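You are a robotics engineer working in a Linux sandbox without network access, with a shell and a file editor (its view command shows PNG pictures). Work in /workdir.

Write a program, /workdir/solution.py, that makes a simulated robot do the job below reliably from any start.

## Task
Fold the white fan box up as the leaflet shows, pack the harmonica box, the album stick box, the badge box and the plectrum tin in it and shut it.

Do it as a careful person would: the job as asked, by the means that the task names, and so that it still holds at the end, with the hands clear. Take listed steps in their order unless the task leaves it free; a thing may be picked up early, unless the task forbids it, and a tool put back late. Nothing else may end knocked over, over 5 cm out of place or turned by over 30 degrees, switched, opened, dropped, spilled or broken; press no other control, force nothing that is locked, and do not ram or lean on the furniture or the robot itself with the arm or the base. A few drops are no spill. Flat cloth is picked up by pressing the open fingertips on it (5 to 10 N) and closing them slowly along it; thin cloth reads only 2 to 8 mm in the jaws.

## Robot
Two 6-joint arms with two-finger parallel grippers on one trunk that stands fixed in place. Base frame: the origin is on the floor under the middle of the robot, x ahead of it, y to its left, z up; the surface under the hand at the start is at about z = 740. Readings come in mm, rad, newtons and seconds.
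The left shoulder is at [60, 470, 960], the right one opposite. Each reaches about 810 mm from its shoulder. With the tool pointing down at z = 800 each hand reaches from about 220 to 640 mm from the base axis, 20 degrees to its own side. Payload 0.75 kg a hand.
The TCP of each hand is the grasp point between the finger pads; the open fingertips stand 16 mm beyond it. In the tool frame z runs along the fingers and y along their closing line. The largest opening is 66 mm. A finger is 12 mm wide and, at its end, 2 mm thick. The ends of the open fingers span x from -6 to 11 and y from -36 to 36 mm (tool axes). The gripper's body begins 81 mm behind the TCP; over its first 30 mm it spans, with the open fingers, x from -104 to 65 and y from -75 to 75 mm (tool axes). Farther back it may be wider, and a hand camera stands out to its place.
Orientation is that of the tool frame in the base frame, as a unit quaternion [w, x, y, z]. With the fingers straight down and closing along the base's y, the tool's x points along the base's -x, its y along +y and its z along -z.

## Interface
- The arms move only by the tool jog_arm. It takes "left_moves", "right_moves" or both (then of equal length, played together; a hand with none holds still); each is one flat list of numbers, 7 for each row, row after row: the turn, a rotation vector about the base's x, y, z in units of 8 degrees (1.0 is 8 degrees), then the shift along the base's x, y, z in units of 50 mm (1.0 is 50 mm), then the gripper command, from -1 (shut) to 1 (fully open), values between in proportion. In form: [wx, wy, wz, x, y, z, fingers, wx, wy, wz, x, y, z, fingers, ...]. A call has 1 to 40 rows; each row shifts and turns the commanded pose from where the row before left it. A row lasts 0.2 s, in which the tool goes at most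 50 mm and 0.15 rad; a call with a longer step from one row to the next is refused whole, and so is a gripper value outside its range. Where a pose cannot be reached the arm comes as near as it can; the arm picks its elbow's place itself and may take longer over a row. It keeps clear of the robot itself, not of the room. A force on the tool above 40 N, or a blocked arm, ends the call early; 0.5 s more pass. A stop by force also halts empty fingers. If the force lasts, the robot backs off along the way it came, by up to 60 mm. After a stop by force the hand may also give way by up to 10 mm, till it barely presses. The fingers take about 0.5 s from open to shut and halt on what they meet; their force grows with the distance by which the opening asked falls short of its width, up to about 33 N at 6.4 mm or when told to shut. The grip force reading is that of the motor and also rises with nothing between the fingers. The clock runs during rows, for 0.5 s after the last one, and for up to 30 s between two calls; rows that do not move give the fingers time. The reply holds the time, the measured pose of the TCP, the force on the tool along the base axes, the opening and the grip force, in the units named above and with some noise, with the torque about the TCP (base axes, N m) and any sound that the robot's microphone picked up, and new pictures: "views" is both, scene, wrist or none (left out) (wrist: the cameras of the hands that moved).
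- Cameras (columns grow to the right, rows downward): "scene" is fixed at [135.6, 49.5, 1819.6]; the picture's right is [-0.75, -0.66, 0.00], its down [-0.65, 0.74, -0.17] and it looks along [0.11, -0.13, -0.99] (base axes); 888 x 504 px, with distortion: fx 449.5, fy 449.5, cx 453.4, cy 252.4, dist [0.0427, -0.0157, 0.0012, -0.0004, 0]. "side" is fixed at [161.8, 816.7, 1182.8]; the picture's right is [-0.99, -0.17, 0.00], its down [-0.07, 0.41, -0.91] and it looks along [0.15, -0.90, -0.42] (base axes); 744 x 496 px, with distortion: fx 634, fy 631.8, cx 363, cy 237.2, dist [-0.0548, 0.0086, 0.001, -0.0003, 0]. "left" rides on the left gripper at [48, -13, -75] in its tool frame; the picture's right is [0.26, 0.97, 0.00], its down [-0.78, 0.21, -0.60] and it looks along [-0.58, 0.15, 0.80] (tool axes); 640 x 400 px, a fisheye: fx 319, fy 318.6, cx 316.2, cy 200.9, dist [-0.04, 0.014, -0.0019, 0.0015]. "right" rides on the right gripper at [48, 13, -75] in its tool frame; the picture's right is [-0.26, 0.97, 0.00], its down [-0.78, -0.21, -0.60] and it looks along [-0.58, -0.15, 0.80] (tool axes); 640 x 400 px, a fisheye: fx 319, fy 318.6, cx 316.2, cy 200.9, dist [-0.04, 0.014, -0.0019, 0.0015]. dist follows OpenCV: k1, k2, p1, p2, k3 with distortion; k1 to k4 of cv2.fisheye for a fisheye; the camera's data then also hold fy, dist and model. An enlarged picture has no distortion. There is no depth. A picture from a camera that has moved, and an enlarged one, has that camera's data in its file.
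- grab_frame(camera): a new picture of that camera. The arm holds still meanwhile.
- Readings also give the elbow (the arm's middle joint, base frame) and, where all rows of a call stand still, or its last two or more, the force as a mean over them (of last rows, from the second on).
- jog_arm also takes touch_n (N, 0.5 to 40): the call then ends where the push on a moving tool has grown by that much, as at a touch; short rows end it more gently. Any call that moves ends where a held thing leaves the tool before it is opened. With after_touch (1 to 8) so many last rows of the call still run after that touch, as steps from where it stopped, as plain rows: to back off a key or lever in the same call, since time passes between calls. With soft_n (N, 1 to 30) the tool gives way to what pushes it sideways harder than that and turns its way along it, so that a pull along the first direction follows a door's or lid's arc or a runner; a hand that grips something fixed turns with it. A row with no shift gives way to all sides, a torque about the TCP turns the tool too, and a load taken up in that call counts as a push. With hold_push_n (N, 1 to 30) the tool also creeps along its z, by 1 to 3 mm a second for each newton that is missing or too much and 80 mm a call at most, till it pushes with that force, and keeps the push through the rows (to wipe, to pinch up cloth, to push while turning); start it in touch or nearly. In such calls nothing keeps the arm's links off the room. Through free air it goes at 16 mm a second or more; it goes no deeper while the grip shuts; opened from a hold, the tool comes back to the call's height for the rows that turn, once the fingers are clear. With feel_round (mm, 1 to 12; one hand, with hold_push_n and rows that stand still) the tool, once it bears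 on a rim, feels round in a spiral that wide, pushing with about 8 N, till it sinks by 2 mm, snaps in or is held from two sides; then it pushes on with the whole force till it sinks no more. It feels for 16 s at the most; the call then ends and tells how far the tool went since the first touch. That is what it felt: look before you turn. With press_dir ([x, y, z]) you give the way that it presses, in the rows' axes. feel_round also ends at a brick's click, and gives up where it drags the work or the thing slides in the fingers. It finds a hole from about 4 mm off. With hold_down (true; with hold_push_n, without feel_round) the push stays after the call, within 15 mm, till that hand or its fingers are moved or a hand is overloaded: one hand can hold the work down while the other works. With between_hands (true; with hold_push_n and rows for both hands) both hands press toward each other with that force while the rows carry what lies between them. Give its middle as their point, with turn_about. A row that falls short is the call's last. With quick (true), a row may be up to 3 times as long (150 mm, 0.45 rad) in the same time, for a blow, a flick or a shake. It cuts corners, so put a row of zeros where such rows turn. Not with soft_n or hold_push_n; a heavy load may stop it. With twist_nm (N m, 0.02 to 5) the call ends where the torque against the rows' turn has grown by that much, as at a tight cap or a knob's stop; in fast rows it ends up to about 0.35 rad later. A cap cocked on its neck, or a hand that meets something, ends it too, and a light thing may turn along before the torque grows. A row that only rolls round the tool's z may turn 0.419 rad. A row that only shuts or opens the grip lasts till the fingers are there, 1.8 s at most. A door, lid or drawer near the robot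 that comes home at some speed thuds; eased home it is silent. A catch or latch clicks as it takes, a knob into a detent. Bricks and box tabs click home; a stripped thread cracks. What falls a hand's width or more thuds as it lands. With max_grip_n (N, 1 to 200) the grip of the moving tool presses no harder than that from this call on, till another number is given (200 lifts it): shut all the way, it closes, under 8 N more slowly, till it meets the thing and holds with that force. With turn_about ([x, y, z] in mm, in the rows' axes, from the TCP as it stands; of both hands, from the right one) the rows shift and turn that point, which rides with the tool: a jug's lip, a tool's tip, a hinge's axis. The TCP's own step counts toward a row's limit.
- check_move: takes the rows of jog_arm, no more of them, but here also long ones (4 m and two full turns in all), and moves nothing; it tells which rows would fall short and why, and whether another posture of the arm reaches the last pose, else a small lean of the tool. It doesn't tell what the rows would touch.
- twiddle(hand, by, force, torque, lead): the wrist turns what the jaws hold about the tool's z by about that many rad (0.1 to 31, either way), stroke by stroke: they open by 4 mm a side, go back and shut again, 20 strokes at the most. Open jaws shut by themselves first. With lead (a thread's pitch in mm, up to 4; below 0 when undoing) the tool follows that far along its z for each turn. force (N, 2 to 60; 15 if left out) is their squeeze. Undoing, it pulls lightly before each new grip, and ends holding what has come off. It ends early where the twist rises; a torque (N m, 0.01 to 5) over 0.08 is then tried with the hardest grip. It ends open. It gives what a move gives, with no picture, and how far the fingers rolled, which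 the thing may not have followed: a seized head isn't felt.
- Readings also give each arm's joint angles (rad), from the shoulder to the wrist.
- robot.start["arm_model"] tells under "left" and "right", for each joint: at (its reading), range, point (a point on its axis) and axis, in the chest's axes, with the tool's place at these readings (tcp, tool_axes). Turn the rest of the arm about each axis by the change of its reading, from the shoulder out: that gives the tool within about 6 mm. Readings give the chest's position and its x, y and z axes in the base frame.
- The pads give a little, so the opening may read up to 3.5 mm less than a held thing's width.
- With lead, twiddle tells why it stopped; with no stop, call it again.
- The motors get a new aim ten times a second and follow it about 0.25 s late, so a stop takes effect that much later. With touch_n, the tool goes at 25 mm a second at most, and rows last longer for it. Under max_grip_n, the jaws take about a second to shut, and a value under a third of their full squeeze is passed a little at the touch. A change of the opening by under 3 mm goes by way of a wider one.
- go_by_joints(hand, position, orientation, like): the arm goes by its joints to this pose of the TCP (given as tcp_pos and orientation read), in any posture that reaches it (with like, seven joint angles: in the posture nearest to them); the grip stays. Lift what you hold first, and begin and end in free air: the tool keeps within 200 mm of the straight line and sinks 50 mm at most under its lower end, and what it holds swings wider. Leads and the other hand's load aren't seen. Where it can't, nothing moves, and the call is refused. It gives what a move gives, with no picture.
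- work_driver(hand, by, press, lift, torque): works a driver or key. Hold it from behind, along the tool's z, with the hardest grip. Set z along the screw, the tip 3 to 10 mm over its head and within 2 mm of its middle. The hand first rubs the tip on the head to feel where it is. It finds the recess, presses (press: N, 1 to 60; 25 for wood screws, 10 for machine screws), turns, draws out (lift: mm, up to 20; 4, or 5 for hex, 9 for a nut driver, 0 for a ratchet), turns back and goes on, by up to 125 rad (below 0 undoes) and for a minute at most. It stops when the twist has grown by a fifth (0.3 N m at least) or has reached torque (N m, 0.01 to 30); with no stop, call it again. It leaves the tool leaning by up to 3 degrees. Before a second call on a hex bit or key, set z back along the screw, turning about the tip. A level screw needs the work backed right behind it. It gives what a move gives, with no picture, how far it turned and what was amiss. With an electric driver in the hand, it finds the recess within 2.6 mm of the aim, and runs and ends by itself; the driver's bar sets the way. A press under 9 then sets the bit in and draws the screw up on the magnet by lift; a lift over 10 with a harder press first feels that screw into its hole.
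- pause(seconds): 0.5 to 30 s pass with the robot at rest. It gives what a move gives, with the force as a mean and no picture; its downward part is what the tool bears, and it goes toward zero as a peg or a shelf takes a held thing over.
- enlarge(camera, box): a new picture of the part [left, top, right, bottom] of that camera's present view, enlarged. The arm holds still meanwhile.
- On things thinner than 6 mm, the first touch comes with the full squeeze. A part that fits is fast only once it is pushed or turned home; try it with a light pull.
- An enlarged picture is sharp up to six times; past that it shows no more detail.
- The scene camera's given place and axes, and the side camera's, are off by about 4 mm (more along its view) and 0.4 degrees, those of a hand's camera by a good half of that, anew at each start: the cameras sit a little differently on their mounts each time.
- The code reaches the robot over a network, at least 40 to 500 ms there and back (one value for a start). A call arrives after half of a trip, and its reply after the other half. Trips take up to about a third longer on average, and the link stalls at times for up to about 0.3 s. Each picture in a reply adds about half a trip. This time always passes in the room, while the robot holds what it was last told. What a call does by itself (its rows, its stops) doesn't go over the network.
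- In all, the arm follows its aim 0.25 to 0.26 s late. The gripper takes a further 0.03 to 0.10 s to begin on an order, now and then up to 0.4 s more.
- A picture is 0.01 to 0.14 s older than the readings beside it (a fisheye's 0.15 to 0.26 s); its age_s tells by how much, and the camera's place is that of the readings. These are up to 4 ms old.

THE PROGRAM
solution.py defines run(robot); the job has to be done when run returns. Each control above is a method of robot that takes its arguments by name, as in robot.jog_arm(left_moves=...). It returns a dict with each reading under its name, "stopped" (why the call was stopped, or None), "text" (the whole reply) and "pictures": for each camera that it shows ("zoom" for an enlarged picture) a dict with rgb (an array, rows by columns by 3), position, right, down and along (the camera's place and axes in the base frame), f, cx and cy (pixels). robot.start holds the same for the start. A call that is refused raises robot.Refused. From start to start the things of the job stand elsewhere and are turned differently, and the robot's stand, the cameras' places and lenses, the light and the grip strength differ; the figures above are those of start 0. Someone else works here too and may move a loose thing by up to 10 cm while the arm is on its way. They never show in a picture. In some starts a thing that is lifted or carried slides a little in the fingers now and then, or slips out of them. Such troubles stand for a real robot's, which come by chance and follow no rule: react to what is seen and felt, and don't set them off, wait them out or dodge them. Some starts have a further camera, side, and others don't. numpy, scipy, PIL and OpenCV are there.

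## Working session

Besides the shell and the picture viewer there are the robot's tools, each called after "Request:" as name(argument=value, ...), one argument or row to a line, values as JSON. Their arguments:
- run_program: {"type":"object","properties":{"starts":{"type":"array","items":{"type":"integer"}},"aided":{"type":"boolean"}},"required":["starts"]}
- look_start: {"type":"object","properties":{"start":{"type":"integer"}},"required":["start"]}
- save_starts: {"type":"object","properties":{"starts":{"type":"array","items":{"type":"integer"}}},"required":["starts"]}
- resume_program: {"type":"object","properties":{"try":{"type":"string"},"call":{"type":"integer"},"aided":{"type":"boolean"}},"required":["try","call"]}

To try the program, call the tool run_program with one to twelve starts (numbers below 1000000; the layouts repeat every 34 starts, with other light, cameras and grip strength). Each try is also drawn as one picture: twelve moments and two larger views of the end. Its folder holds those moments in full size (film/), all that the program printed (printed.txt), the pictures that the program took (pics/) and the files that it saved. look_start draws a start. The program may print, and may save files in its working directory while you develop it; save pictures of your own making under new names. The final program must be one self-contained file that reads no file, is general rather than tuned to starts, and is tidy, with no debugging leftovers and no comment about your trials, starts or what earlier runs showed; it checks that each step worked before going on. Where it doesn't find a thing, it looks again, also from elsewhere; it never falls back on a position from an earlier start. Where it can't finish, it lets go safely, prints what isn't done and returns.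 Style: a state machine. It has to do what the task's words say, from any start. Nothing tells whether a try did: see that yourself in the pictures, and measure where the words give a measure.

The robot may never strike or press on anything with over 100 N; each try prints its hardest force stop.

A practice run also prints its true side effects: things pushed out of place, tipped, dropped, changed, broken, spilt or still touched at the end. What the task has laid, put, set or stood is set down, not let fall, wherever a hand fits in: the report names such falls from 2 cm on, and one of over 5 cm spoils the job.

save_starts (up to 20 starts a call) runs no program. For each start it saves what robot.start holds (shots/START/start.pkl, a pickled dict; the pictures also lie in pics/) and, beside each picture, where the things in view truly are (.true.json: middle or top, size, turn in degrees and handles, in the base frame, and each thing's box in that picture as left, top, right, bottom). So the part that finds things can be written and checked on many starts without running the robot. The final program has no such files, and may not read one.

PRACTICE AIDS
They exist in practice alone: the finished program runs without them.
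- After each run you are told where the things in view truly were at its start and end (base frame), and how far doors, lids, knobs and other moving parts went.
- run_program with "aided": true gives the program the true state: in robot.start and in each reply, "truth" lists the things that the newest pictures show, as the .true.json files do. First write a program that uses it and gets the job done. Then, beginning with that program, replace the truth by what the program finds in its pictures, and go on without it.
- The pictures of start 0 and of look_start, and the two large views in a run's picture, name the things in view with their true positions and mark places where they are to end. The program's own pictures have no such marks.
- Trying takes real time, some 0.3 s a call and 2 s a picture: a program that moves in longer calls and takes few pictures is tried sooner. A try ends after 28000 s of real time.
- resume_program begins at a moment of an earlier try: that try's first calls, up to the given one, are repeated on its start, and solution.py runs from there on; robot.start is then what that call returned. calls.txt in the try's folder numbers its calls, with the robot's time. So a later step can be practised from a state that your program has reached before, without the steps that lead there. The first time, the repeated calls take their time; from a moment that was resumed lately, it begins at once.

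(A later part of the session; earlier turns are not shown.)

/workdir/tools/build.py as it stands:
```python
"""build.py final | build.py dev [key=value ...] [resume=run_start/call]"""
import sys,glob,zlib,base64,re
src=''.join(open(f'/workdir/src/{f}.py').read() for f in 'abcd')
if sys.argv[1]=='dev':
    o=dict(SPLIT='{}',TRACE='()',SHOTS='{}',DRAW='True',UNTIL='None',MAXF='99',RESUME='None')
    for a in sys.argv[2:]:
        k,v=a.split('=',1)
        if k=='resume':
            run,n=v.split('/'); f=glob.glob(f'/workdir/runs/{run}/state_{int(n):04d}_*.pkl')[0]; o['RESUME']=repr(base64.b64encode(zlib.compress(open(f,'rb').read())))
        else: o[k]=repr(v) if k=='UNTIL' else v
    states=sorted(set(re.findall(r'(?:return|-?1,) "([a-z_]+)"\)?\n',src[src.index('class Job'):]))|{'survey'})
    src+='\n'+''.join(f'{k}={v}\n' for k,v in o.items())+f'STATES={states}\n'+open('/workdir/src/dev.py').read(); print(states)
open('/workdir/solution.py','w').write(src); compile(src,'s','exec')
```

```bash
cd /workdir && cat src/a.py; cat src/dev.py
```

```text
"""Fold the white fan box, pack the four things into it and shut it.

Lengths are in mm, forces in N, angles in degrees unless a name says otherwise.
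The box frame has its origin under the middle of the box's floor, X pointing
away from the robot, Y toward the lid and Z up.
"""
import re
from collections import Counter
from dataclasses import dataclass, field, replace
from itertools import product

import cv2
import numpy as np
from scipy.optimize import least_squares
from scipy.spatial.transform import Rotation

X, Y, Z = np.eye(3)
ZERO = np.zeros(3)
HANDS = ("left", "right")
OTHER = {"left": "right", "right": "left"}
OPEN = 66.0                     # widest opening of the jaws
TIP = 16.0                      # fingertips beyond the TCP
JOINTS = [0, 1, 3, 4, 5, 6]     # the joints that move, among the seven that are read


class Fault(Exception):
    """A step did not have the effect that it should have."""


# ---------------------------------------------------------------- geometry

def vec(*values):
    return np.array(values, float)


def norm(v):
    return float(np.linalg.norm(v))


def unit(v):
    return np.asarray(v, float) / norm(v)


def cos_sin(angle):
    return np.cos(np.radians(angle)), np.sin(np.radians(angle))


def rot(rotvec):
    angle = norm(rotvec)
    if angle < 1e-12:
        return np.eye(3)
    x, y, z = np.asarray(rotvec) / angle
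    k = np.array([[0, -z, y], [z, 0, -x], [-y, x, 0]])
    return np.eye(3) + np.sin(angle) * k + (1 - np.cos(angle)) * k @ k


def turn(axis, angle):
    return rot(axis * np.radians(angle))


def rotvec(matrix):
    return Rotation.from_matrix(matrix).as_rotvec()


def tool(azimuth, tilt):
    """Tool axes with the fingers down, tilted toward an azimuth and closing across it."""
    return turn(Z, azimuth) @ turn(Y, -tilt) @ np.diag([-1.0, 1.0, -1.0])


@dataclass
class Pose:
    p: np.ndarray
    R: np.ndarray

    def __matmul__(self, other):
        return Pose(self.p + self.R @ other.p, self.R @ other.R)

    def __call__(self, points):
        return np.asarray(points, float) @ self.R.T + self.p

    def inverse(self):
        return Pose(-self.R.T @ self.p, self.R.T)

    def nudged(self, change):
        """Shifted (mm) and turned (degrees) in its own axes."""
        return self @ Pose(change[:3], rot(np.radians(change[3:6])))


# ---------------------------------------------------------------- the arms

class Chain:
    """Kinematics of one arm, up to the point between its fingertips."""

    def __init__(self, model, chest):
        self.at = np.array(model["at"])[JOINTS]
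        self.limits = np.array(model["range"])[JOINTS]
        self.axes = np.array([chest.R @ unit(model["axis"][i]) for i in JOINTS])
        self.points = chest(np.array(model["point"])[JOINTS])
        axes = Rotation.from_matrix(chest.R @ np.array(model["tool_axes"]).T).as_matrix()
        self.home = Pose(chest(model["tcp"]) + TIP * axes[:, 2], axes)

    def links(self, q):
        """Fingertip pose, and every joint's axis and place."""
        R, t = np.eye(3), np.zeros(3)
        axes, points = np.empty((6, 3)), np.empty((6, 3))
        for i in range(6):
            axes[i], points[i] = R @ self.axes[i], R @ self.points[i] + t
            r = rot(self.axes[i] * (q[i] - self.at[i]))
            t, R = t + R @ (self.points[i] - r @ self.points[i]), R @ r
        return Pose(t, R) @ self.home, axes, points

    def forward(self, q):
        return self.links(q)[0]

    def inverse(self, pose):
        """Elbow-up joint angles for a pose, and how far they fall short of it."""
        shoulder, elbow, wrist = self.points[[1, 2, 4]]
        upper, fore = norm(elbow - shoulder), norm(wrist - elbow)

        def spread(w):
            r = min(norm(w), upper + fore - 0.1)
            rise = np.arccos(np.clip((upper**2 + r**2 - fore**2) / (2 * upper * r), -1, 1))
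            bend = np.arccos(np.clip((r**2 - upper**2 - fore**2) / (2 * upper * fore), -1, 1))
            return vec(np.arctan2(w[1], w[0]) * self.axes[0, 2], np.arccos(w[2] / norm(w)) - rise, bend)

        change = pose.R @ self.home.R.T
        w = pose.p + change @ (wrist - self.home.p) - shoulder
        zero = self.at[:3] - spread(wrist - shoulder)
        q = np.zeros(6)
        for _ in range(60):
            q[:3] = zero + spread(w)
            if q[1] < self.limits[1, 1] - 0.01:
                break
            w[:2] *= 0.997
        arm = np.eye(3)
        for i in range(3):
            arm = arm @ rot(self.axes[i] * (q[i] - self.at[i]))
        basis = np.array([self.axes[3], self.axes[4], np.cross(self.axes[3], self.axes[4])]).T
        m = basis.T @ arm.T @ change @ rot(self.axes[4] * self.at[4]) @ basis
        q[3:] = (np.arctan2(m[1, 0], -m[2, 0]) + self.at[3], np.arccos(np.clip(m[0, 0], -1, 1)),
                 np.arctan2(m[0, 1], m[0, 2]) + self.at[5])
        q[3:] = (q[3:] + np.pi) % (2 * np.pi) - np.pi
        q = np.clip(q, self.limits[:, 0], self.limits[:, 1])
        got = self.forward(q)
        return q, norm(got.p - pose.p) + 200 * norm(rotvec(got.R @ pose.R.T))


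@dataclass
class Aim:
    """A waypoint of the fingertips. What is left out stays as it was."""
    p: np.ndarray = None
    R: np.ndarray = None
    opening: float = None
    force: np.ndarray = None    # to be exerted there
    speed: float = None         # mm a row
    firm: np.ndarray = None     # keeps the joints' friction loaded along this direction
    swing: bool = False         # go by the joints rather than in a straight line


class Arm:
    """One soft arm: its calibration, and the commands that bring it where it should be."""
    STIFFNESS = vec(90, 320, 220, 80, 100, 15)                      # N m / rad
    PLAY = vec(5, 5.2, 8.5, 2.5, 2.8, 7.5) / 1000                   # rad lost to friction
    PLAY_BY_LOAD = vec(0, 0.85, 0, 0, 0, 0) / 1000
    SAG = vec(-0.7, 3.5, 7, 1, 0.7, -2) / 1000
    SAG_BY_LOAD = vec(0, 2, 0, 6, 9, 0) / 1000
    TURN = 0.115                                                    # rad a row

    def __init__(self, chain):
        self.chain = chain
        self.offset = np.zeros(6)       # true less read joint angles, rad
        self.mount = np.zeros(6)        # the hand camera's place less its nominal one
        self.trim = np.zeros(6)
        self.lead = np.zeros(6)
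        self.read = self.q = self.loaded = self.command = chain.at
        self.aim = Aim(chain.home.p, chain.home.R, OPEN, ZERO)
        self.force, self.torque, self.opening = ZERO, ZERO, OPEN

    def take(self, reply, hand):
        w, x, y, z = reply[hand + "_orientation"]
        R = Rotation.from_quat([x, y, z, w]).as_matrix()
        self.reported = Pose(np.array(reply[hand + "_tcp_pos"]) + TIP * R[:, 2], R)
        q, short = self.chain.inverse(self.reported)
        self.read = q if short < 1.5 else np.array(reply[hand + "_joint angles"])[JOINTS]
        self.force, self.torque = np.array(reply[hand + "_wrist_force"]), np.array(reply[hand + "_ft_torque"])
        self.opening = reply[hand + "_gripper_width"]

    @property
    def pose(self):
        return self.chain.forward(self.read + self.offset)

    def cost(self, pose):
        """How awkward a pose is for the arm; 10 or more when it is out of reach."""
        q, short = self.chain.inverse(pose)
        stretch = norm(self.chain.links(q)[2][4] - self.chain.points[1])
        return (10 * short + abs(q[3]) + 0.5 * abs(q[5]) + 4 * max(0, 0.6 - q[4]) + 4 * max(0, q[4] - 1.9)
                + 20 * max(0, abs(q[5]) - 2.6) + max(0, stretch - 570) / 5)

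    def reaches(self, pose):
        q, short = self.chain.inverse(pose)
        return short < 1 and q[1] - self.offset[1] < self.chain.limits[1, 1] - 0.03

    @property
    def error(self):
        return self.pose.p - self.aim.p

    @staticmethod
    def weight(tip, axes, points):
        """The torque that the arm's own weight puts on each joint."""
        masses = [(0.8, (points[1] + points[2]) / 2, 1), (0.9, (points[2] + points[4]) / 2, 3),
                  (0.9, 0.6 * points[4] + 0.4 * tip.p - 8 * tip.R[:, 0], 5)]
        return sum(-0.0098 * kg * np.cross(axes, at - points)[:, 2] * (np.arange(6) <= last) for kg, at, last in masses)

    def drive(self, q, aim):
        """Set the joint command that gives q and the aim's force, despite sag and friction."""
        tip, axes, points = self.chain.links(q)
        jacobian, weight = np.cross(axes, tip.p - points), self.weight(tip, axes, points)
        loaded = q + jacobian @ aim.force / 1000 / self.STIFFNESS
        if aim.firm is None:
            self.lead = np.clip(self.lead + (loaded - self.loaded) / 0.001, -1, 1)
        else:
            self.lead = np.clip(np.sign(jacobian @ aim.firm) + (q - self.q) / 0.002, -1, 1)
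        self.q, self.loaded, self.aim = q, loaded, aim
        self.command = (loaded - self.offset - self.trim - self.SAG - self.SAG_BY_LOAD * weight
                        + self.lead * (self.PLAY + self.PLAY_BY_LOAD * abs(weight)))

    def plan(self, way):
        """One (joint angles, aim) for each row along the waypoints."""
        rows, q, last = [], self.q, self.aim
        for aim in way:
            aim = replace(aim, **{k: getattr(last, k) for k in ("p", "R", "opening", "force")
                                  if getattr(aim, k) is None})
            speed, twist = aim.speed or 33, rotvec(aim.R @ last.R.T)
            if aim.swing:
                end = self.chain.inverse(aim)[0]
                poses = [self.chain.forward(q + (end - q) * t) for t in np.linspace(0, 1, 9)]
                count = max(abs(end - q).max() / 0.2, *(
                    8 * max(norm(a.p - b.p) / speed, norm(rotvec(a.R @ b.R.T)) / self.TURN)
                    for a, b in zip(poses, poses[1:])))
            else:
                count = max(norm(aim.p - last.p) / speed, norm(twist) / self.TURN)
            count = int(np.ceil(max(count, norm(aim.force - last.force) / 8, 1) - 1e-6))
            for t in np.arange(1, count + 1) / count:
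                if aim.swing:
                    joints = q + (end - q) * t
                    pose = self.chain.forward(joints)
                else:
                    pose = Pose(last.p + (aim.p - last.p) * t, rot(twist * t) @ last.R)
                    joints = self.chain.inverse(pose)[0]
                rows.append((joints, Aim(pose.p, pose.R, last.opening + (aim.opening - last.opening) * t,
                                         last.force + (aim.force - last.force) * t, firm=aim.firm)))
            q, last = rows[-1]
        return rows

    def row(self, q, aim):
        before = self.chain.forward(self.command)
        self.drive(q, aim)
        after = self.chain.forward(self.command)
        shift = after.p - before.p - TIP * (after.R - before.R)[:, 2]
        return [*(rotvec(after.R @ before.R.T) / np.radians(8)), *(shift / 50),
                np.clip(2 * aim.opening / OPEN - 1, -1, 1)]

    def give_way(self):
        """Aim at the place where the arm stands, as the robot does after a stop."""
        self.lead = np.zeros(6)
        self.q = self.loaded = self.read + self.offset
        self.aim, self.command = Aim(self.pose.p, self.pose.R, self.aim.opening, ZERO), self.read


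class Rig:
    """The robot: both arms, the cameras and the microphone."""

    def __init__(self, robot):
        self.robot = robot
        chest = Pose(np.array(robot.start["chest position"], float),
                     Rotation.from_matrix(np.array(robot.start["chest axes"]).T).as_matrix())
        self.arms = {h: Arm(Chain(robot.start["arm_model"][h], chest)) for h in HANDS}
        self.scene = robot.start["pictures"]["scene"]
        self.scene_fix = Pose(ZERO, np.eye(3))
        self.white = {"scene": white_of(self.scene)}
        self.clicks = 0
        self.take(robot.start)
        for arm in self.arms.values():
            arm.give_way()

    def take(self, reply):
        for hand, arm in self.arms.items():
            if hand + "_tcp_pos" in reply:
                arm.take(reply, hand)
        self.clicks += sum(line.count("click") for line in reply["text"].splitlines() if "heard" in line)
        return reply

    def call(self, name, **arguments):
        try:
            return self.take(getattr(self.robot, name)(**arguments))
        except self.robot.Refused as refusal:
            raise Fault(f"{name} was refused: {refusal}") from None

    def anchor(self, hand, pose):
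        """Go to a pose in free air by an absolute command, from which the rows then count."""
        arm = self.arms[hand]
        arm.trim = np.zeros(6)
        arm.drive(arm.chain.inverse(pose)[0], Aim(pose.p, pose.R, arm.aim.opening, ZERO))
        self.send_command(hand)

    def send_command(self, hand):
        arm = self.arms[hand]
        sent = arm.chain.forward(arm.command)
        x, y, z, w = Rotation.from_matrix(sent.R).as_quat().tolist()
        self.call("go_by_joints", hand=hand, position=(sent.p - TIP * sent.R[:, 2]).tolist(),
                  orientation=[w, x, y, z], like=np.insert(arm.command, 2, 0).tolist())

    def move(self, rest=0, settle=False, loaded=False, **ways):
        """Lead one or both hands along waypoints; with settle, learn from where they end in free air.

        Card that slides out of the jaws also stops a call, which matters only to a loaded hand.
        """
        plans = {h: self.arms[h].plan(way) for h, way in ways.items()}
        done, count = 0, max(map(len, plans.values())) + rest
        while done < count:
            arguments, steps = {}, range(done, min(done + 40, count))
            before = {hand: dict(vars(self.arms[hand])) for hand in plans}
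            for hand, plan in plans.items():
                rows = np.array([self.arms[hand].row(*plan[min(i, len(plan) - 1)]) for i in steps])
                arguments[hand + "_moves"] = rows.ravel().tolist()
                if max(map(norm, rows[:, :3])) > 1.07 or max(map(norm, rows[:, 3:6])) > 0.995:
                    arguments["quick"] = True
            reply = self.call("jog_arm", **arguments)
            if reply["stopped"]:
                if loaded or "left the tool" not in reply["stopped"]:
                    for arm in self.arms.values():
                        arm.give_way()
                    raise Fault(reply["stopped"])
                row = re.search(r"row (\d+)", reply["stopped"])
                steps = steps[:int(row[1])] if row else steps
                for hand, plan in plans.items():
                    vars(self.arms[hand]).update(before[hand])
                    for i in steps:
                        self.arms[hand].drive(*plan[min(i, len(plan) - 1)])
                for hand in HANDS:
                    self.send_command(hand)
            for mm, rad in re.findall(r"short by ([\d.]+) mm and ([\d.]+) rad", reply["text"]):
                if float(mm) > 6 or float(rad) > 0.07:
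                    raise Fault("a hand fell short of its aim")
            done += len(steps)
        if settle:
            for hand in plans:
                arm = self.arms[hand]
                if norm(arm.chain.forward(arm.q).p - arm.pose.p) > 15:
                    raise Fault(f"the {hand} hand is not where it was sent")
                arm.trim = arm.trim + 0.7 * (arm.read + arm.offset - arm.q)

    def go(self, hand, *way, **options):
        self.move(**{hand: way}, **options)

    def hand_view(self, hand):
        picture = self.call("grab_frame", camera=hand)["pictures"][hand]
        arm = self.arms[hand]
        seat = arm.reported.inverse() @ camera_pose(picture)
        white = self.white.setdefault(hand, white_of(picture))
        return View(picture, arm.pose @ seat.nudged(arm.mount), white, hand, arm.read, seat)

    def scene_view(self, around=None):
        """The whole scene picture, or the part of it around some points, enlarged."""
        if around is None:
            picture = self.call("grab_frame", camera="scene")["pictures"]["scene"]
        else:
            whole = View(self.scene, self.scene_fix @ camera_pose(self.scene), None)
            uv = whole.project(around)
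            box = np.clip([uv.min(0), uv.max(0)], 0, whole.size).astype(int)
            if (box[1] - box[0]).min() < 16:
                return self.scene_view()
            picture = self.call("enlarge", camera="scene", box=box.ravel().tolist())["pictures"]["zoom"]
        return View(picture, self.scene_fix @ camera_pose(picture), self.white["scene"])



# ======== development only
import pickle, sys, base64, time, os, copyreg
np.set_printoptions(precision=1, suppress=True, linewidth=200)
LOG = open('log.txt', 'w')
def log(*a): print(*a, file=LOG, flush=True)
def short(k): return ''.join(w[0] for w in k.replace('white fan box ', '').split())
def mine(k): return k if isinstance(k, str) else ''.join(w[0] for w in k[0].split()) + '+-'[k[1] < 0]
class Spy:
    def __init__(s, robot, n=0):
        s.r = robot; s.n = n; s.start = robot.start; s.Refused = robot.Refused; s.truth = {}; s.t = 0
    def __getattr__(s, name):
        def f(**kw):
            try: r = getattr(s.r, name)(**kw)
            except s.Refused as e: log('REFUSED', name, e); raise
            s.n += 1; s.t = r.get('time_s', s.t); s.grip = {h: r.get(h + '_grasp_force') for h in HANDS}
            if r.get('truth') and r.get('pictures'): s.truth = {t['name']: t for t in r['truth']}; s.all.update(s.truth)
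            if r['stopped'] or 'out of reach' in r['text']: log('  STOP', r['stopped'], [l for l in r['text'].splitlines() if 'reach' in l])
            for l in r['text'].splitlines():
                if 'heard' in l: log('  ', l)
            return r
        return f
    all = {}
    def state(s):
        b = s.truth.get('white fan box')
        return (f"{b['centre']} {b['yaw']} t{b.get('tilt')} " if b else '') + ' '.join(f"{short(k)}={t['now']:.0f}" for k, t in s.truth.items() if abs(t.get('now', 0)) >= 1)
def caller(skip=('go', 'move', 'dev_move', '<listcomp>')):
    f = sys._getframe(2)
    while f.f_code.co_name in skip: f = f.f_back
    return f.f_code.co_name, f.f_lineno
_move = Rig.move
def dev_move(self, rest=0, settle=False, loaded=False, **ways):
    name, line = caller()
    parts = [ways]
    if name in SPLIT and not settle:
        k = SPLIT[name]; parts = [{h: w[i:i + k] or [Aim()] for h, w in ways.items()} for i in range(0, max(map(len, ways.values())), k)]
    for i, part in enumerate(parts):
        try: _move(self, rest if i == len(parts) - 1 else 0, settle, loaded, **part)
        finally:
            for h in part:
                a = self.arms[h]; B = JOB.box.pose if JOB.box else Pose(ZERO, np.eye(3))
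                log(f'[{self.robot.n}] {self.robot.t:.0f}s {name}:{line} {h[0]}', B.inverse()(a.pose.p), 'err', a.error @ B.R, 'F', a.force, 'w', a.opening, 'g', self.robot.grip.get(h))
        if name in SPLIT or name in TRACE:
            self.robot.grab_frame(camera='scene'); log('      true', self.robot.state())
            if name in SHOTS: shot(self, SHOTS[name])
def shot(rig, spec):
    cam, p, r = spec; c = SIDE if cam == 'side' else rig.scene
    if c is None: return
    uv = View(c, camera_pose(c), None).project(JOB.box.pose(vec(*p)) + r * np.vstack([np.eye(3), -np.eye(3)])); box = np.clip([uv.min(0), uv.max(0)], 0, c['rgb'].shape[1::-1]).astype(int)
    if (box[1] - box[0]).min() > 16: rig.robot.enlarge(camera=cam, box=box.ravel().tolist())
Rig.move = dev_move
_fit_box = fit_box; FITS = []
def fit_box(*a, **k):
    r = _fit_box(*a, **k); FITS.append(f'{r[1]}/{r[2]:.2f}'); return r
_look = Bench.look
def look(self, *expected):
    FITS.clear(); t = time.process_time()
    try: _look(self, *expected)
    finally:
        b = self.box; log(f'[{self.rig.robot.n}] look', b.pose.p[:2], f'{np.degrees(rotvec(b.pose.R)[2]):.1f}', ' '.join(f'{mine(k)}={v:.0f}' for k, v in b.angles.items() if v and k not in self.locked), *FITS, f'cpu {time.process_time() - t:.1f}'); log('      true', self.rig.robot.state())
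        if self.view is not None and DRAW:
            im = self.view.picture['rgb'].copy()
            for u in self.view.project(b.edges(self.view.pose.p)[0][0]): cv2.circle(im, tuple(np.round(u * 16).astype(int).tolist()), 14, (255, 0, 0), -1, cv2.LINE_AA, 4)
            cv2.imwrite(f'look{self.rig.robot.n:04d}.jpg', im[:, :, ::-1])
Bench.look = look
_ws = white_share
def white_share(view, box, angles):
    r = _ws(view, box, angles); log('   white share', angles, round(float(r), 2)); return r
def said(cls, name):
    old = getattr(cls, name)
    def f(self, thing, *a, **k):
        r = old(self, thing, *a, **k); t = self.rig.robot.all.get(thing.name, {})
        log(f'   {name} {thing.name} {thing.size[2]}', *(('None',) if r is None else (r.p, f'yaw {np.degrees(np.arctan2(r.R[1, 0], r.R[0, 0])):.0f} tilt', np.degrees(r.R[:2, 2]))), '| true', t.get('centre'), t.get('yaw'), t.get('tilt')); return r
    setattr(cls, name, f)
said(Packer, 'find'); said(Packer, 'sight'); said(Packer, 'choose_parking')
_cl = Packer.check_load
def check_load(self):
    g = self.carrying[2]; _cl(self); d = self.carrying[2] @ g.inverse(); log('   load', d.p, np.degrees(rotvec(d.R)))
Packer.check_load = check_load
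class Stop(Exception): pass
class P(pickle.Pickler):
    def persistent_id(s, o):
        if isinstance(o, Spy): return 'robot'
        if isinstance(o, View): return 'none'
        if isinstance(o, Thing): return o.name
        if isinstance(o, np.ndarray) and o.size > 100000: return 'img %d %d' % o.shape[:2]
        if isinstance(o, type) and globals().get(o.__name__) is o and o.__name__ in ('Pose', 'Aim', 'Arm', 'Chain', 'Rig', 'Box', 'Job'): return 'cls ' + o.__name__
class U(pickle.Unpickler):
    def persistent_load(s, k):
        if k.startswith('img'): return np.zeros((*map(int, k.split()[1:]), 3), np.uint8)
        if k.startswith('cls'): return globals()[k[4:]]
        return {'robot': s.spy, 'none': None, **{t.name: t for t in THINGS}}[k]
def staged(name):
    old = getattr(Job, name)
    def f(self):
        n = self.rig.robot.n
        with open(f'state_{n:04d}_{name}.pkl', 'wb') as o: P(o).dump((name, n, self, SIDE))
        log(f'=== {name} [{n}] {self.rig.robot.t:.0f}s')
        if name == UNTIL: raise Stop
        try: return old(self)
        except Fault as e:
            log('FAULT', e); self.nf = getattr(self, 'nf', 0) + 1
            if self.nf > MAXF: print('fault', name, e); self.rig.robot.grab_frame(camera='scene'); log('      true', self.rig.robot.state()); raise Stop
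            raise
    setattr(Job, name, f)
for _n in STATES: staged(_n)
def run(robot):
    global JOB, SIDE
    import io, zlib
    spy = Spy(robot)
    if RESUME:
        u = U(io.BytesIO(zlib.decompress(base64.b64decode(RESUME)))); u.spy = spy; state, spy.n, JOB, SIDE = u.load(); JOB.nf = 0
        for k, v in Job.__new__(Job).__dict__.items(): JOB.__dict__.setdefault(k, v)
    else: JOB = Job(spy); state = 'survey'; SIDE = robot.start['pictures'].get('side')
    try: JOB.run(state)
    except Stop: pass
    log('END', spy.n, spy.t, spy.state())
```

```bash
cd /workdir && cat src/b.py
```

```text
# ---------------------------------------------------------------- pictures

def camera_pose(picture):
    axes = np.array([picture["right"], picture["down"], picture["along"]]).T
    return Pose(np.array(picture["position"], float), Rotation.from_matrix(axes).as_matrix())


def white_of(picture):
    """The colour that a camera gives to white things, from a picture with white card in it."""
    rgb = cv2.GaussianBlur(picture["rgb"], (0, 0), 1.5).reshape(-1, 3).astype(float)
    rgb = rgb[(rgb.max(1) < 248) & (rgb[:, 0] < 1.3 * rgb[:, 2]) & (rgb[:, 2] < 1.3 * rgb[:, 0])]
    white = np.median(rgb[rgb.min(1) >= np.percentile(rgb.min(1), 93)], 0)
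    return white / white.mean()


def ramp(value, low, high):
    return np.clip((value - low) / (high - low), 0, 1)


def sample(image, uv):
    uv = np.asarray(uv, np.float32)
    flat = uv.reshape(len(uv), -1, 2)
    return cv2.remap(image, flat[..., 0], flat[..., 1], cv2.INTER_LINEAR).reshape(uv.shape[:-1])


class View:
    """A picture, the pose of its camera and, for a hand camera, the arm's posture."""

    def __init__(self, picture, pose, white, hand=None, joints=None, seat=None):
        self.picture, self.pose, self.white = picture, pose, white
        self.hand, self.joints, self.seat = hand, joints, seat
        self.size = picture["rgb"].shape[1::-1]
        self.cache = {}

    def project(self, points, pose=None):
        x, y, z = np.moveaxis((pose or self.pose).inverse()(points), -1, 0)
        camera, d = self.picture, self.picture.get("dist")
        if camera.get("model") == "fisheye":
            r = np.maximum(np.hypot(x, y), 1e-9)
            a = np.arctan2(r, z)
            k = a * (1 + a**2 * (d[0] + a**2 * (d[1] + a**2 * (d[2] + a**2 * d[3])))) / r
            x, y = x * k, y * k
        else:
            x, y = x / np.maximum(z, 1), y / np.maximum(z, 1)
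            if d is not None:
                r = np.minimum(x * x + y * y, 2)
                k = 1 + r * (d[0] + r * (d[1] + r * d[4]))
                x, y = (x * k + 2 * d[2] * x * y + d[3] * (r + 2 * x * x),
                        y * k + 2 * d[3] * x * y + d[2] * (r + 2 * y * y))
        return np.stack([x * camera["f"] + camera["cx"], y * camera.get("fy", camera["f"]) + camera["cy"]], -1)

    def maps(self, colour):
        """How much each pixel has this colour, how much it is background, and the level that steps between them."""
        if colour not in self.cache:
            rgb = cv2.GaussianBlur(self.picture["rgb"].astype(np.float32), (0, 0), 0.7) / self.white
            r, g, b = np.moveaxis(np.log(rgb + 8), -1, 0)
            lit = ramp(rgb.max(2), 55, 85)
            if colour == "white":
                inside = ramp(r - b, 0.22, 0.12) * ramp(rgb.min(2), 85, 115)
                outside = ramp(r - b, 0.16, 0.26) * ramp(rgb[..., 0], 35, 55)
                level = rgb[..., 2] / 120
            else:
                inside = {"blue": lambda: ramp(b - r, 0.1, 0.5) * ramp(b - g, 0, 0.2),
                          "green": lambda: ramp(g - r, 0.05, 0.35) * ramp(g - b, 0.03, 0.15),
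                          "yellow": lambda: ramp(g - b - (r - g), 0.35, 0.7) * ramp(r - g, -0.15, -0.05),
                          "red": lambda: ramp(r - g - 0.6 * (g - b), 0.15, 0.4)}[colour]()
                inside = inside * ramp(rgb.max(2), 22, 36)
                outside, level = (1 - inside) * lit, inside
            self.cache[colour] = [np.ascontiguousarray(m, np.float32) for m in (inside, outside, level)]
        return self.cache[colour]

    def ground(self, colour, corner, shape, step, height):
        """The colour's map as seen from straight above: +1 on it, -1 on background, 0 where hidden."""
        grid = np.stack([*np.indices(shape) * step + np.reshape(corner, (2, 1, 1)), np.full(shape, height)], -1)
        inside, outside, _ = self.maps(colour)
        return sample(inside - outside, self.project(grid))

    def normals(self, points, along, outward):
        uv = self.project(points)
        tangent = self.project(points + along) - uv
        normal = tangent[:, ::-1] * [1, -1] / np.maximum(np.linalg.norm(tangent, axis=1), 1e-6)[:, None]
        across = ((self.project(points + outward) - uv) * normal).sum(1)
        return uv, normal * np.sign(across)[:, None]

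    def steps(self, colour, uv, normal, offsets):
        """How clearly the colour ends at these pixel offsets across each edge."""
        inside, outside, level = self.maps(colour)
        at = uv[:, None] + offsets[..., None] * normal[:, None]
        n = normal[:, None]
        return (np.clip(sample(level, at - n) - sample(level, at + n), 0, None)
                * np.minimum(sample(inside, at - 2 * n), sample(inside, at - 3.5 * n))
                * np.maximum(sample(outside, at + 2 * n), sample(outside, at + 3.5 * n)))

    def match(self, colour, edges, reach):
        """Look for the model's edges within reach (mm) of where they should be."""
        uv, normal = self.normals(*edges)
        scale = self.picture["f"] / np.linalg.norm(edges[0] - self.pose.p, axis=1)
        count = int(np.clip(reach * np.median(scale), 4, 60))
        span = np.linspace(-1, 1, 2 * count + 1)
        offsets = np.maximum(reach * scale, 2.5)[:, None] * span
        steps = self.steps(colour, uv, normal, offsets)
        best = np.clip((steps * (1 - 0.6 * span**2)).argmax(1), 1, 2 * count - 1)
        rows = np.arange(len(uv))
        a, b, c = (steps[rows, best + k] for k in (-1, 0, 1))
        shift = offsets[rows, best] + (offsets[:, 1] - offsets[:, 0]) * np.clip(
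            (c - a) / np.maximum(2 * (2 * b - a - c), 1e-3), -1, 1)
        found = b > 0.12
        inside, outside, _ = self.maps(colour)
        seen = sample(inside + outside, uv[:, None] + np.array([-3, 3])[:, None] * normal[:, None]).min(1) > 0.5
        return Match(found, (uv + shift[:, None] * normal)[found], normal[found], scale[found], int((seen | found).sum()))


@dataclass
class Match:
    found: np.ndarray
    uv: np.ndarray
    normal: np.ndarray
    scale: np.ndarray       # pixels a mm
    seen: int               # edge points that nothing hides

    def misfit(self, uv):
        """Distances from the model's edge points, in units of their uncertainty."""
        return ((uv - self.uv) * self.normal).sum(1) / np.hypot(0.6, 0.4 * self.scale)


def fit(views, colour, model, spread, reaches, camera=lambda view, x: view.pose):
    """Parameters, expected within spread of zero, that lay a model's edges on those in the views.

    model(x, eye) gives the edges that show from eye and a function that places their points for
    other parameters. Returns the parameters, the matches and the share of visible edges that agree.
    """
    x = np.zeros(len(spread))
    for reach in reaches:
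        pairs = []
        for view in views:
            placed = View(view.picture, camera(view, x), view.white)
            placed.cache = view.cache
            edges, place = model(x, placed.pose.p)
            if len(edges[0]):
                pairs.append((view, placed.match(colour, edges, reach), place))

        def misfit(x):
            return np.concatenate([[]] + [match.misfit(view.project(place(x)[match.found], camera(view, x)))
                                          for view, match, place in pairs])

        def residuals(x, soft=max(1.0, reach / 4)):
            e = misfit(x) / soft
            return np.concatenate([soft * np.sign(e) * np.sqrt(np.log1p(e * e)) / 2, x / spread])

        x = least_squares(residuals, x, x_scale=spread, max_nfev=8, method="trf").x
    agree = int((abs(misfit(x)) < 2.5).sum())
    return x, agree, agree / max(1, sum(match.seen for _, match, _ in pairs))


# ---------------------------------------------------------------- the card

CARD = 3.0      # thickness


def mirrored(half):
    return half + [(-x, y) for x, y in half[::-1]]


class Panel:
    """A piece of the blank: its outline when flat, and the crease on which it turns upward."""

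    def __init__(self, parent, pivot, axis, outline):
        self.parent, self.pivot, self.axis = parent, vec(*pivot, CARD / 2), axis
        self.outline = np.array(outline, float)
        if cv2.contourArea(self.outline.astype(np.float32), True) < 0:
            self.outline = self.outline[::-1]
        ends = list(zip(self.outline, np.roll(self.outline, -1, 0)))
        self.inward = np.array([[*unit((a[1] - b[1], b[0] - a[0])), 0] for a, b in ends])
        points = [(a + (b - a) * (i + 0.5) / n, k) for k, (a, b) in enumerate(ends)
                  for n in [int(norm(b - a) / 5)] for i in range(n)]
        self.points = np.array([[*p, CARD / 2] for p, _ in points]).reshape(-1, 3)
        self.outward = -self.inward[[k for _, k in points]]

    def holds(self, points):
        """Which points of the flat blank lie on this panel, whose outline is all but convex."""
        return (((points[:, None, :2] - self.outline) * self.inward[:, :2]).sum(2) > -0.3).all(1)


def blank_panels():
    """The panels by name; +1 in a name is the side away from the robot, -1 the near side."""
    panels = {"floor": Panel(None, (0, 0), X, mirrored([(89, -71), (89, 72)])),
              "front": Panel("floor", (0, -71), -X, mirrored([(90, -122), (90, -71)])),
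              "top": Panel("front", (0, -122), -X, mirrored([(85.2, -129), (85.5, -122)])),
              "inner": Panel("top", (0, -129), -X, mirrored([(82.6, -178.2), (85.2, -129)])),
              "back": Panel("floor", (0, 72), X, mirrored([(88.7, 72), (88.7, 123)])),
              "lid": Panel("back", (0, 123), X, mirrored([(85, 123), (85, 256)])),
              "flap": Panel("lid", (0, 256), X, mirrored([(79, 256), (67.3, 297.7)]))}
    for s in (1, -1):
        def side(*outline):
            return [(s * x, y) for x, y in outline]
        panels["tab", s] = Panel("inner", (0, -178.2), -X, side((33.5, -181.3), (63.8, -181.3), (67, -178.2), (31, -178.2)))
        panels["side", s] = Panel("floor", (s * 89, 0), -s * Y, side((89, -68.2), (139.4, -68.2), (139.4, 68.6), (89, 68.6)))
        panels["front ear", s] = Panel(("side", s), (0, -68.2), -X, side(
            (92.2, -68.2), (92.2, -128), (127.4, -128), (137.4, -108.4), (137.4, -68.2)))
        panels["back ear", s] = Panel(("side", s), (0, 68.6), X, side(
            (92.3, 68.6), (92.3, 126), (127.5, 126), (137.6, 105.4), (137.4, 68.6)))
        panels["wing", s] = Panel("lid", (s * 84.5, 0), -s * Y, side(
            (85, 128.6), (92.2, 130.3), (101, 135.7), (109.7, 145.2), (117.7, 157.3), (127, 175.3), (127, 232), (85, 248)))
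    return panels


PANELS = blank_panels()


@dataclass
class Box:
    """Where the card is, and by how much each crease is folded."""
    pose: Pose
    angles: dict = field(default_factory=dict)

    def folded(self, angles):
        return Box(self.pose, {**self.angles, **angles})

    def frames(self):
        frames = {None: self.pose}
        for name, panel in PANELS.items():
            frames[name] = frames[panel.parent]
            if self.angles.get(name):
                R = turn(panel.axis, self.angles[name])
                frames[name] = frames[name] @ Pose(panel.pivot - R @ panel.pivot, R)
        del frames[None]
        return frames

    def corners(self):
        return np.vstack([frame(np.insert(PANELS[name].outline, 2, CARD, 1)) for name, frame in self.frames().items()])

    def edges(self, eye, names=None):
        """The borders of the white faces that show from eye, and a function that places them on another Box."""
        frames, parts = self.frames(), []
        for name in names or PANELS:
            panel, sight = PANELS[name], frames[name].inverse()(eye)
            if abs(sight[2]) > 0.08 * norm(sight[:2] - panel.outline.mean(0)):
                parts.append((name, panel.points + Z * np.sign(sight[2]) * CARD / 2, panel.outward))
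        if not parts:
            return (np.zeros((0, 3)),) * 3, None

        def place(box):
            frames = box.frames()
            return np.vstack([frames[name](points) for name, points, _ in parts])

        points = place(self)
        outward = np.vstack([out @ frames[name].R.T for name, _, out in parts])
        along = np.vstack([np.cross(Z, out) @ frames[name].R.T for name, _, out in parts])
        keep = np.ones(len(points), bool)
        for name, frame in frames.items():
            origin, target = frame.inverse()(eye), frame.inverse()(points + 1.5 * outward)
            way = target - origin
            t = (CARD / 2 + np.sign(origin[2]) * CARD / 2 - origin[2]) / np.where(abs(way[:, 2]) > 1e-6, way[:, 2], 1e-6)
            behind = (t - 1) * np.linalg.norm(way, axis=1)
            keep &= ~(PANELS[name].holds(origin + t[:, None] * way) & (t > 0) & (behind < 6))
        return (points[keep], along[keep], outward[keep]), lambda box: place(box)[keep]


def with_margin(points, margin):
    return np.vstack([points + margin * way for way in (X, -X, Y, -Y)])


def on_board(pose, x):
    """A pose shifted by x[0], x[1] and turned by x[2] about the upright."""
    return pose.nudged(vec(x[0], x[1], 0, 0, 0, x[2]))


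def search_box(view, box, within, turns):
    """The box, shifted and turned to where its silhouette best covers the white in a view from above."""
    step, best = 3.0, (-np.inf, None)
    for angle in turns:
        trial = Box(on_board(box.pose, (0, 0, angle)), box.angles)
        shadows = []
        for name, frame in trial.frames().items():
            way = frame(np.insert(PANELS[name].outline, 2, CARD, 1)) - view.pose.p
            shadows.append((view.pose.p + way * (box.pose.p[2] + CARD - view.pose.p[2]) / way[:, 2:])[:, :2])
        low, high = np.vstack(shadows).min(0) - 24, np.vstack(shadows).max(0) + 24
        mask = np.zeros(((high - low) / step).astype(int), np.uint8)
        for shadow in shadows:
            cv2.fillPoly(mask, [np.round((shadow - low)[:, ::-1] / step * 16).astype(np.int32)], 1, shift=4)
        template = 2.5 * (mask - cv2.dilate(mask, np.ones((11, 11), np.uint8)).astype(np.float32)) + mask
        count = int(within / step)
        ground = view.ground("white", low - count * step, np.add(mask.shape, 2 * count), step, box.pose.p[2] + CARD)
        _, score, _, (j, i) = cv2.minMaxLoc(cv2.matchTemplate(ground, template, cv2.TM_CCORR))
        if score > best[0]:
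            best = score, Box(Pose(trial.pose.p + step * vec(i - count, j - count, 0), trial.pose.R), box.angles)
    return best[1]


def fit_box(view, box, creases=(), panels=None, reaches=(12, 6, 3, 2)):
    """The box laid on its edges in a view, with the named creases free, and how well it agrees."""
    def changed(x):
        return Box(on_board(box.pose, x), {**box.angles, **{
            name: box.angles.get(name, 0) + change for name, change in zip(creases, x[3:])}})

    def model(x, eye):
        edges, place = changed(x).edges(eye, panels)
        return edges, lambda x: place(changed(x))

    x, count, share = fit([view], "white", model, vec(15, 15, 4, *[12] * len(creases)), reaches)
    return changed(x), count, share


def white_share(view, box, angles):
    """How much white shows where the box would reach beyond its silhouette if it had these angles."""
    def silhouette(box):
        mask = np.zeros(view.size[::-1], np.uint8)
        for name, frame in box.frames().items():
            cv2.fillPoly(mask, [view.project(frame(np.insert(PANELS[name].outline, 2, CARD, 1))).astype(np.int32)], 1)
        return mask

    margin = int(8 * view.picture["f"] / norm(box.pose.p - view.pose.p)) + 1
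    beyond = silhouette(box.folded(angles)) > cv2.dilate(silhouette(box), np.ones((margin, margin), np.uint8))
    white, background, _ = (m[beyond].sum() for m in view.maps("white"))
    return white / (white + background + 0.05 * beyond.sum() + 20)


def board_far_edge(view, blank):
    """The X, in the frame of the blank where it first lay, at which the brown board gives way to the table."""
    xs, ys = np.arange(130.0, 215), np.r_[-330:-220:4, 270:450:4]
    uv = view.project(blank.pose(np.stack([*np.meshgrid(xs, ys, indexing="ij"), np.zeros((len(xs), len(ys)))], -1)))
    red = sample(view.picture["rgb"][..., 0].astype(np.float32), uv)
    return xs[4:-4][np.median(red[8:] - red[:-8], axis=1).argmax()]


def calibrate(rig, blank, above, views):
    """Fit the arms' joint offsets, the cameras' mounts and the blank's place to views of the flat blank."""
    def changed(x):
        return Box(blank.pose.nudged(vec(*x[:3], 0, 0, x[3])))

    def unpack(x, hand):
        first = 10 + 12 * HANDS.index(hand)
        arm = rig.arms[hand]
        return arm.offset + np.radians(x[first:first + 6]), arm.mount + x[first + 6:first + 12]

    def camera(view, x):
        if view.hand is None:
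            return view.pose.nudged(x[4:10])
        offset, mount = unpack(x, view.hand)
        return rig.arms[view.hand].chain.forward(view.joints + offset) @ view.seat.nudged(mount)

    def model(x, eye):
        edges, place = changed(x).edges(eye)
        points = changed(x).pose.inverse()(edges[0])
        return edges, lambda x: changed(x).pose(points)

    spread = vec(15, 15, 0.5, 2, 4, 4, 6, 0.4, 0.4, 0.4, *[2, 2, 2, 2, 2, 2, 2, 2, 2.5, 0.25, 0.25, 0.25] * 2)
    x, _, share = fit([above, *views], "white", model, spread, (30, 20, 12, 7, 4, 2.5), camera)
    rig.scene_fix = camera(above, x) @ camera_pose(above.picture).inverse()
    for hand, arm in rig.arms.items():
        arm.offset, arm.mount = unpack(x, hand)
    return changed(x), share


# ---------------------------------------------------------------- the things to pack

@dataclass(eq=False)
class Thing:
    name: str
    colour: str
    size: tuple             # along its x, y and z as it lies; the jaws close along its y
    round: bool = False

    def toppled(self):
        """The same thing rolled over onto its long side, or back."""
        return replace(self, size=(self.size[0], self.size[2], self.size[1]))

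    def edges(self, pose, eye):
        """Its coloured outline as seen from eye, and the same points in its own frame."""
        half, sight = vec(*self.size) / 2 - 0.2, pose.inverse()(eye)
        if self.round:
            outward = np.array([[*cos_sin(a), 0] for a in range(0, 360, 8)])
            points, along = outward * half + Z * half, np.cross(Z, outward)
        else:
            rows = []
            for k, (i, j) in enumerate(((1, 2), (2, 0), (0, 1))):
                for a, b in ((1, 1), (1, -1), (-1, 1), (-1, -1)):
                    first, second = a * sight[i] > half[i], b * sight[j] > half[j]
                    if first != second:
                        u, v, w = a * np.eye(3)[i], b * np.eye(3)[j], np.eye(3)[k]
                        rows += [((u + v) * half + t * w, w, v if first else u)
                                 for t in np.arange(2 - half[k], half[k] - 1, 3)]
            points, along, outward = np.swapaxes(rows, 0, 1)
        return (pose(points), along @ pose.R.T, outward @ pose.R.T), points

    def footprint(self, pose):
        x, y = self.size[0] / 2, self.size[1] / 2
        rim = ([(x * c, y * n) for c, n in map(cos_sin, range(0, 360, 30))] if self.round
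               else [(a * x, b * y) for a in (-1, -0.5, 0, 0.5, 1) for b in (-1, 1)])
        return pose(np.insert(np.array(rim, float), 2, 0, 1))


def search_thing(view, thing, around, within):
    """A thing's rough pose on the level of around, from the patch of its colour that is nearest its size."""
    step, (length, width, height) = 1.5, thing.size
    corner = around[:2] - within
    ground = view.ground(thing.colour, corner, (2 * np.asarray(within) / step).astype(int), step, around[2] + height)
    mask = cv2.morphologyEx((ground > 0.2).astype(np.uint8), cv2.MORPH_CLOSE, np.ones((7, 7), np.uint8))
    cv2.drawContours(mask, cv2.findContours(mask, cv2.RETR_EXTERNAL, cv2.CHAIN_APPROX_SIMPLE)[0], -1, 1, -1)
    mask = cv2.morphologyEx(mask, cv2.MORPH_OPEN, np.ones((3, 3), np.uint8))
    best = 0.75, None
    for contour in cv2.findContours(mask, cv2.RETR_EXTERNAL, cv2.CHAIN_APPROX_SIMPLE)[0]:
        a, b, c, _ = cv2.boxPoints(cv2.minAreaRect(contour))[:, ::-1] * step + corner
        short, long = sorted((b - a, c - b), key=norm)
        error = abs(np.log(norm(long) / (length + 2))) + abs(np.log(norm(short) / (width + 3)))
        if error < best[0]:
            best = error, Pose(vec(*(a + c) / 2, around[2] + height / 2), rot(Z * np.arctan2(long[1], long[0])))
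    return best[1]


def fit_thing(views, thing, pose, spread=(10, 10, 3, 10, 10, 10), reaches=(9, 5, 3, 2)):
    """A thing's pose laid on its outline in the views, and how well it agrees."""
    def model(x, eye):
        edges, points = thing.edges(pose.nudged(x), eye)
        return edges, lambda x: pose.nudged(x)(points)

    x, count, share = fit(views, thing.colour, model, vec(*spread), reaches)
    return pose.nudged(x), count, share


HARMONICA = Thing("harmonica box", "blue", (104, 32, 22))
ALBUM = Thing("album stick box", "yellow", (70, 30, 18))
BADGES = Thing("badge box", "green", (44, 44, 18))
TIN = Thing("plectrum tin", "red", (49, 49, 18), round=True)
THINGS = (HARMONICA, ALBUM, BADGES, TIN)
```

```bash
cd /workdir && sed -i "s/|{'survey'})/|{'survey','sides','front_ears','back_ears','front'})/" tools/build.py && grep -nE 'self\.packed|self\.tucked|HOLDS|LID_HOLD|is_packed|TABLE_TOP' src/*.py; python3 tools/build.py dev && python3 -m pyflakes solution.py 2>&1 | head; cat tools/lg.sh; nproc
```

```text
['back', 'back_ears', 'calibrate', 'clear', 'front', 'front_ears', 'lock', 'pack', 'plan', 'roll', 'shut', 'sides', 'survey', 'tuck', 'wings']
python3.13: No module named pyflakes
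#!/bin/bash
# lg.sh run_start from-regex nlines
sed -n "/$2/,\$p" /workdir/runs/$1/log.txt | sed 's/ [rl]be=[0-9-]*//g; s/ g [0-9]\.[0-9]$//; s/  */ /g; s/ t0//; s/\.0,/,/g; s/, 750.0\]/]/' | awk '/^ true/{printf " |%s\n",substr($0,6);p=0;next}{if(p)print "";printf "%s",$0;p=1}END{print ""}' | cut -c1-${4:-200} | head -$3
2
```

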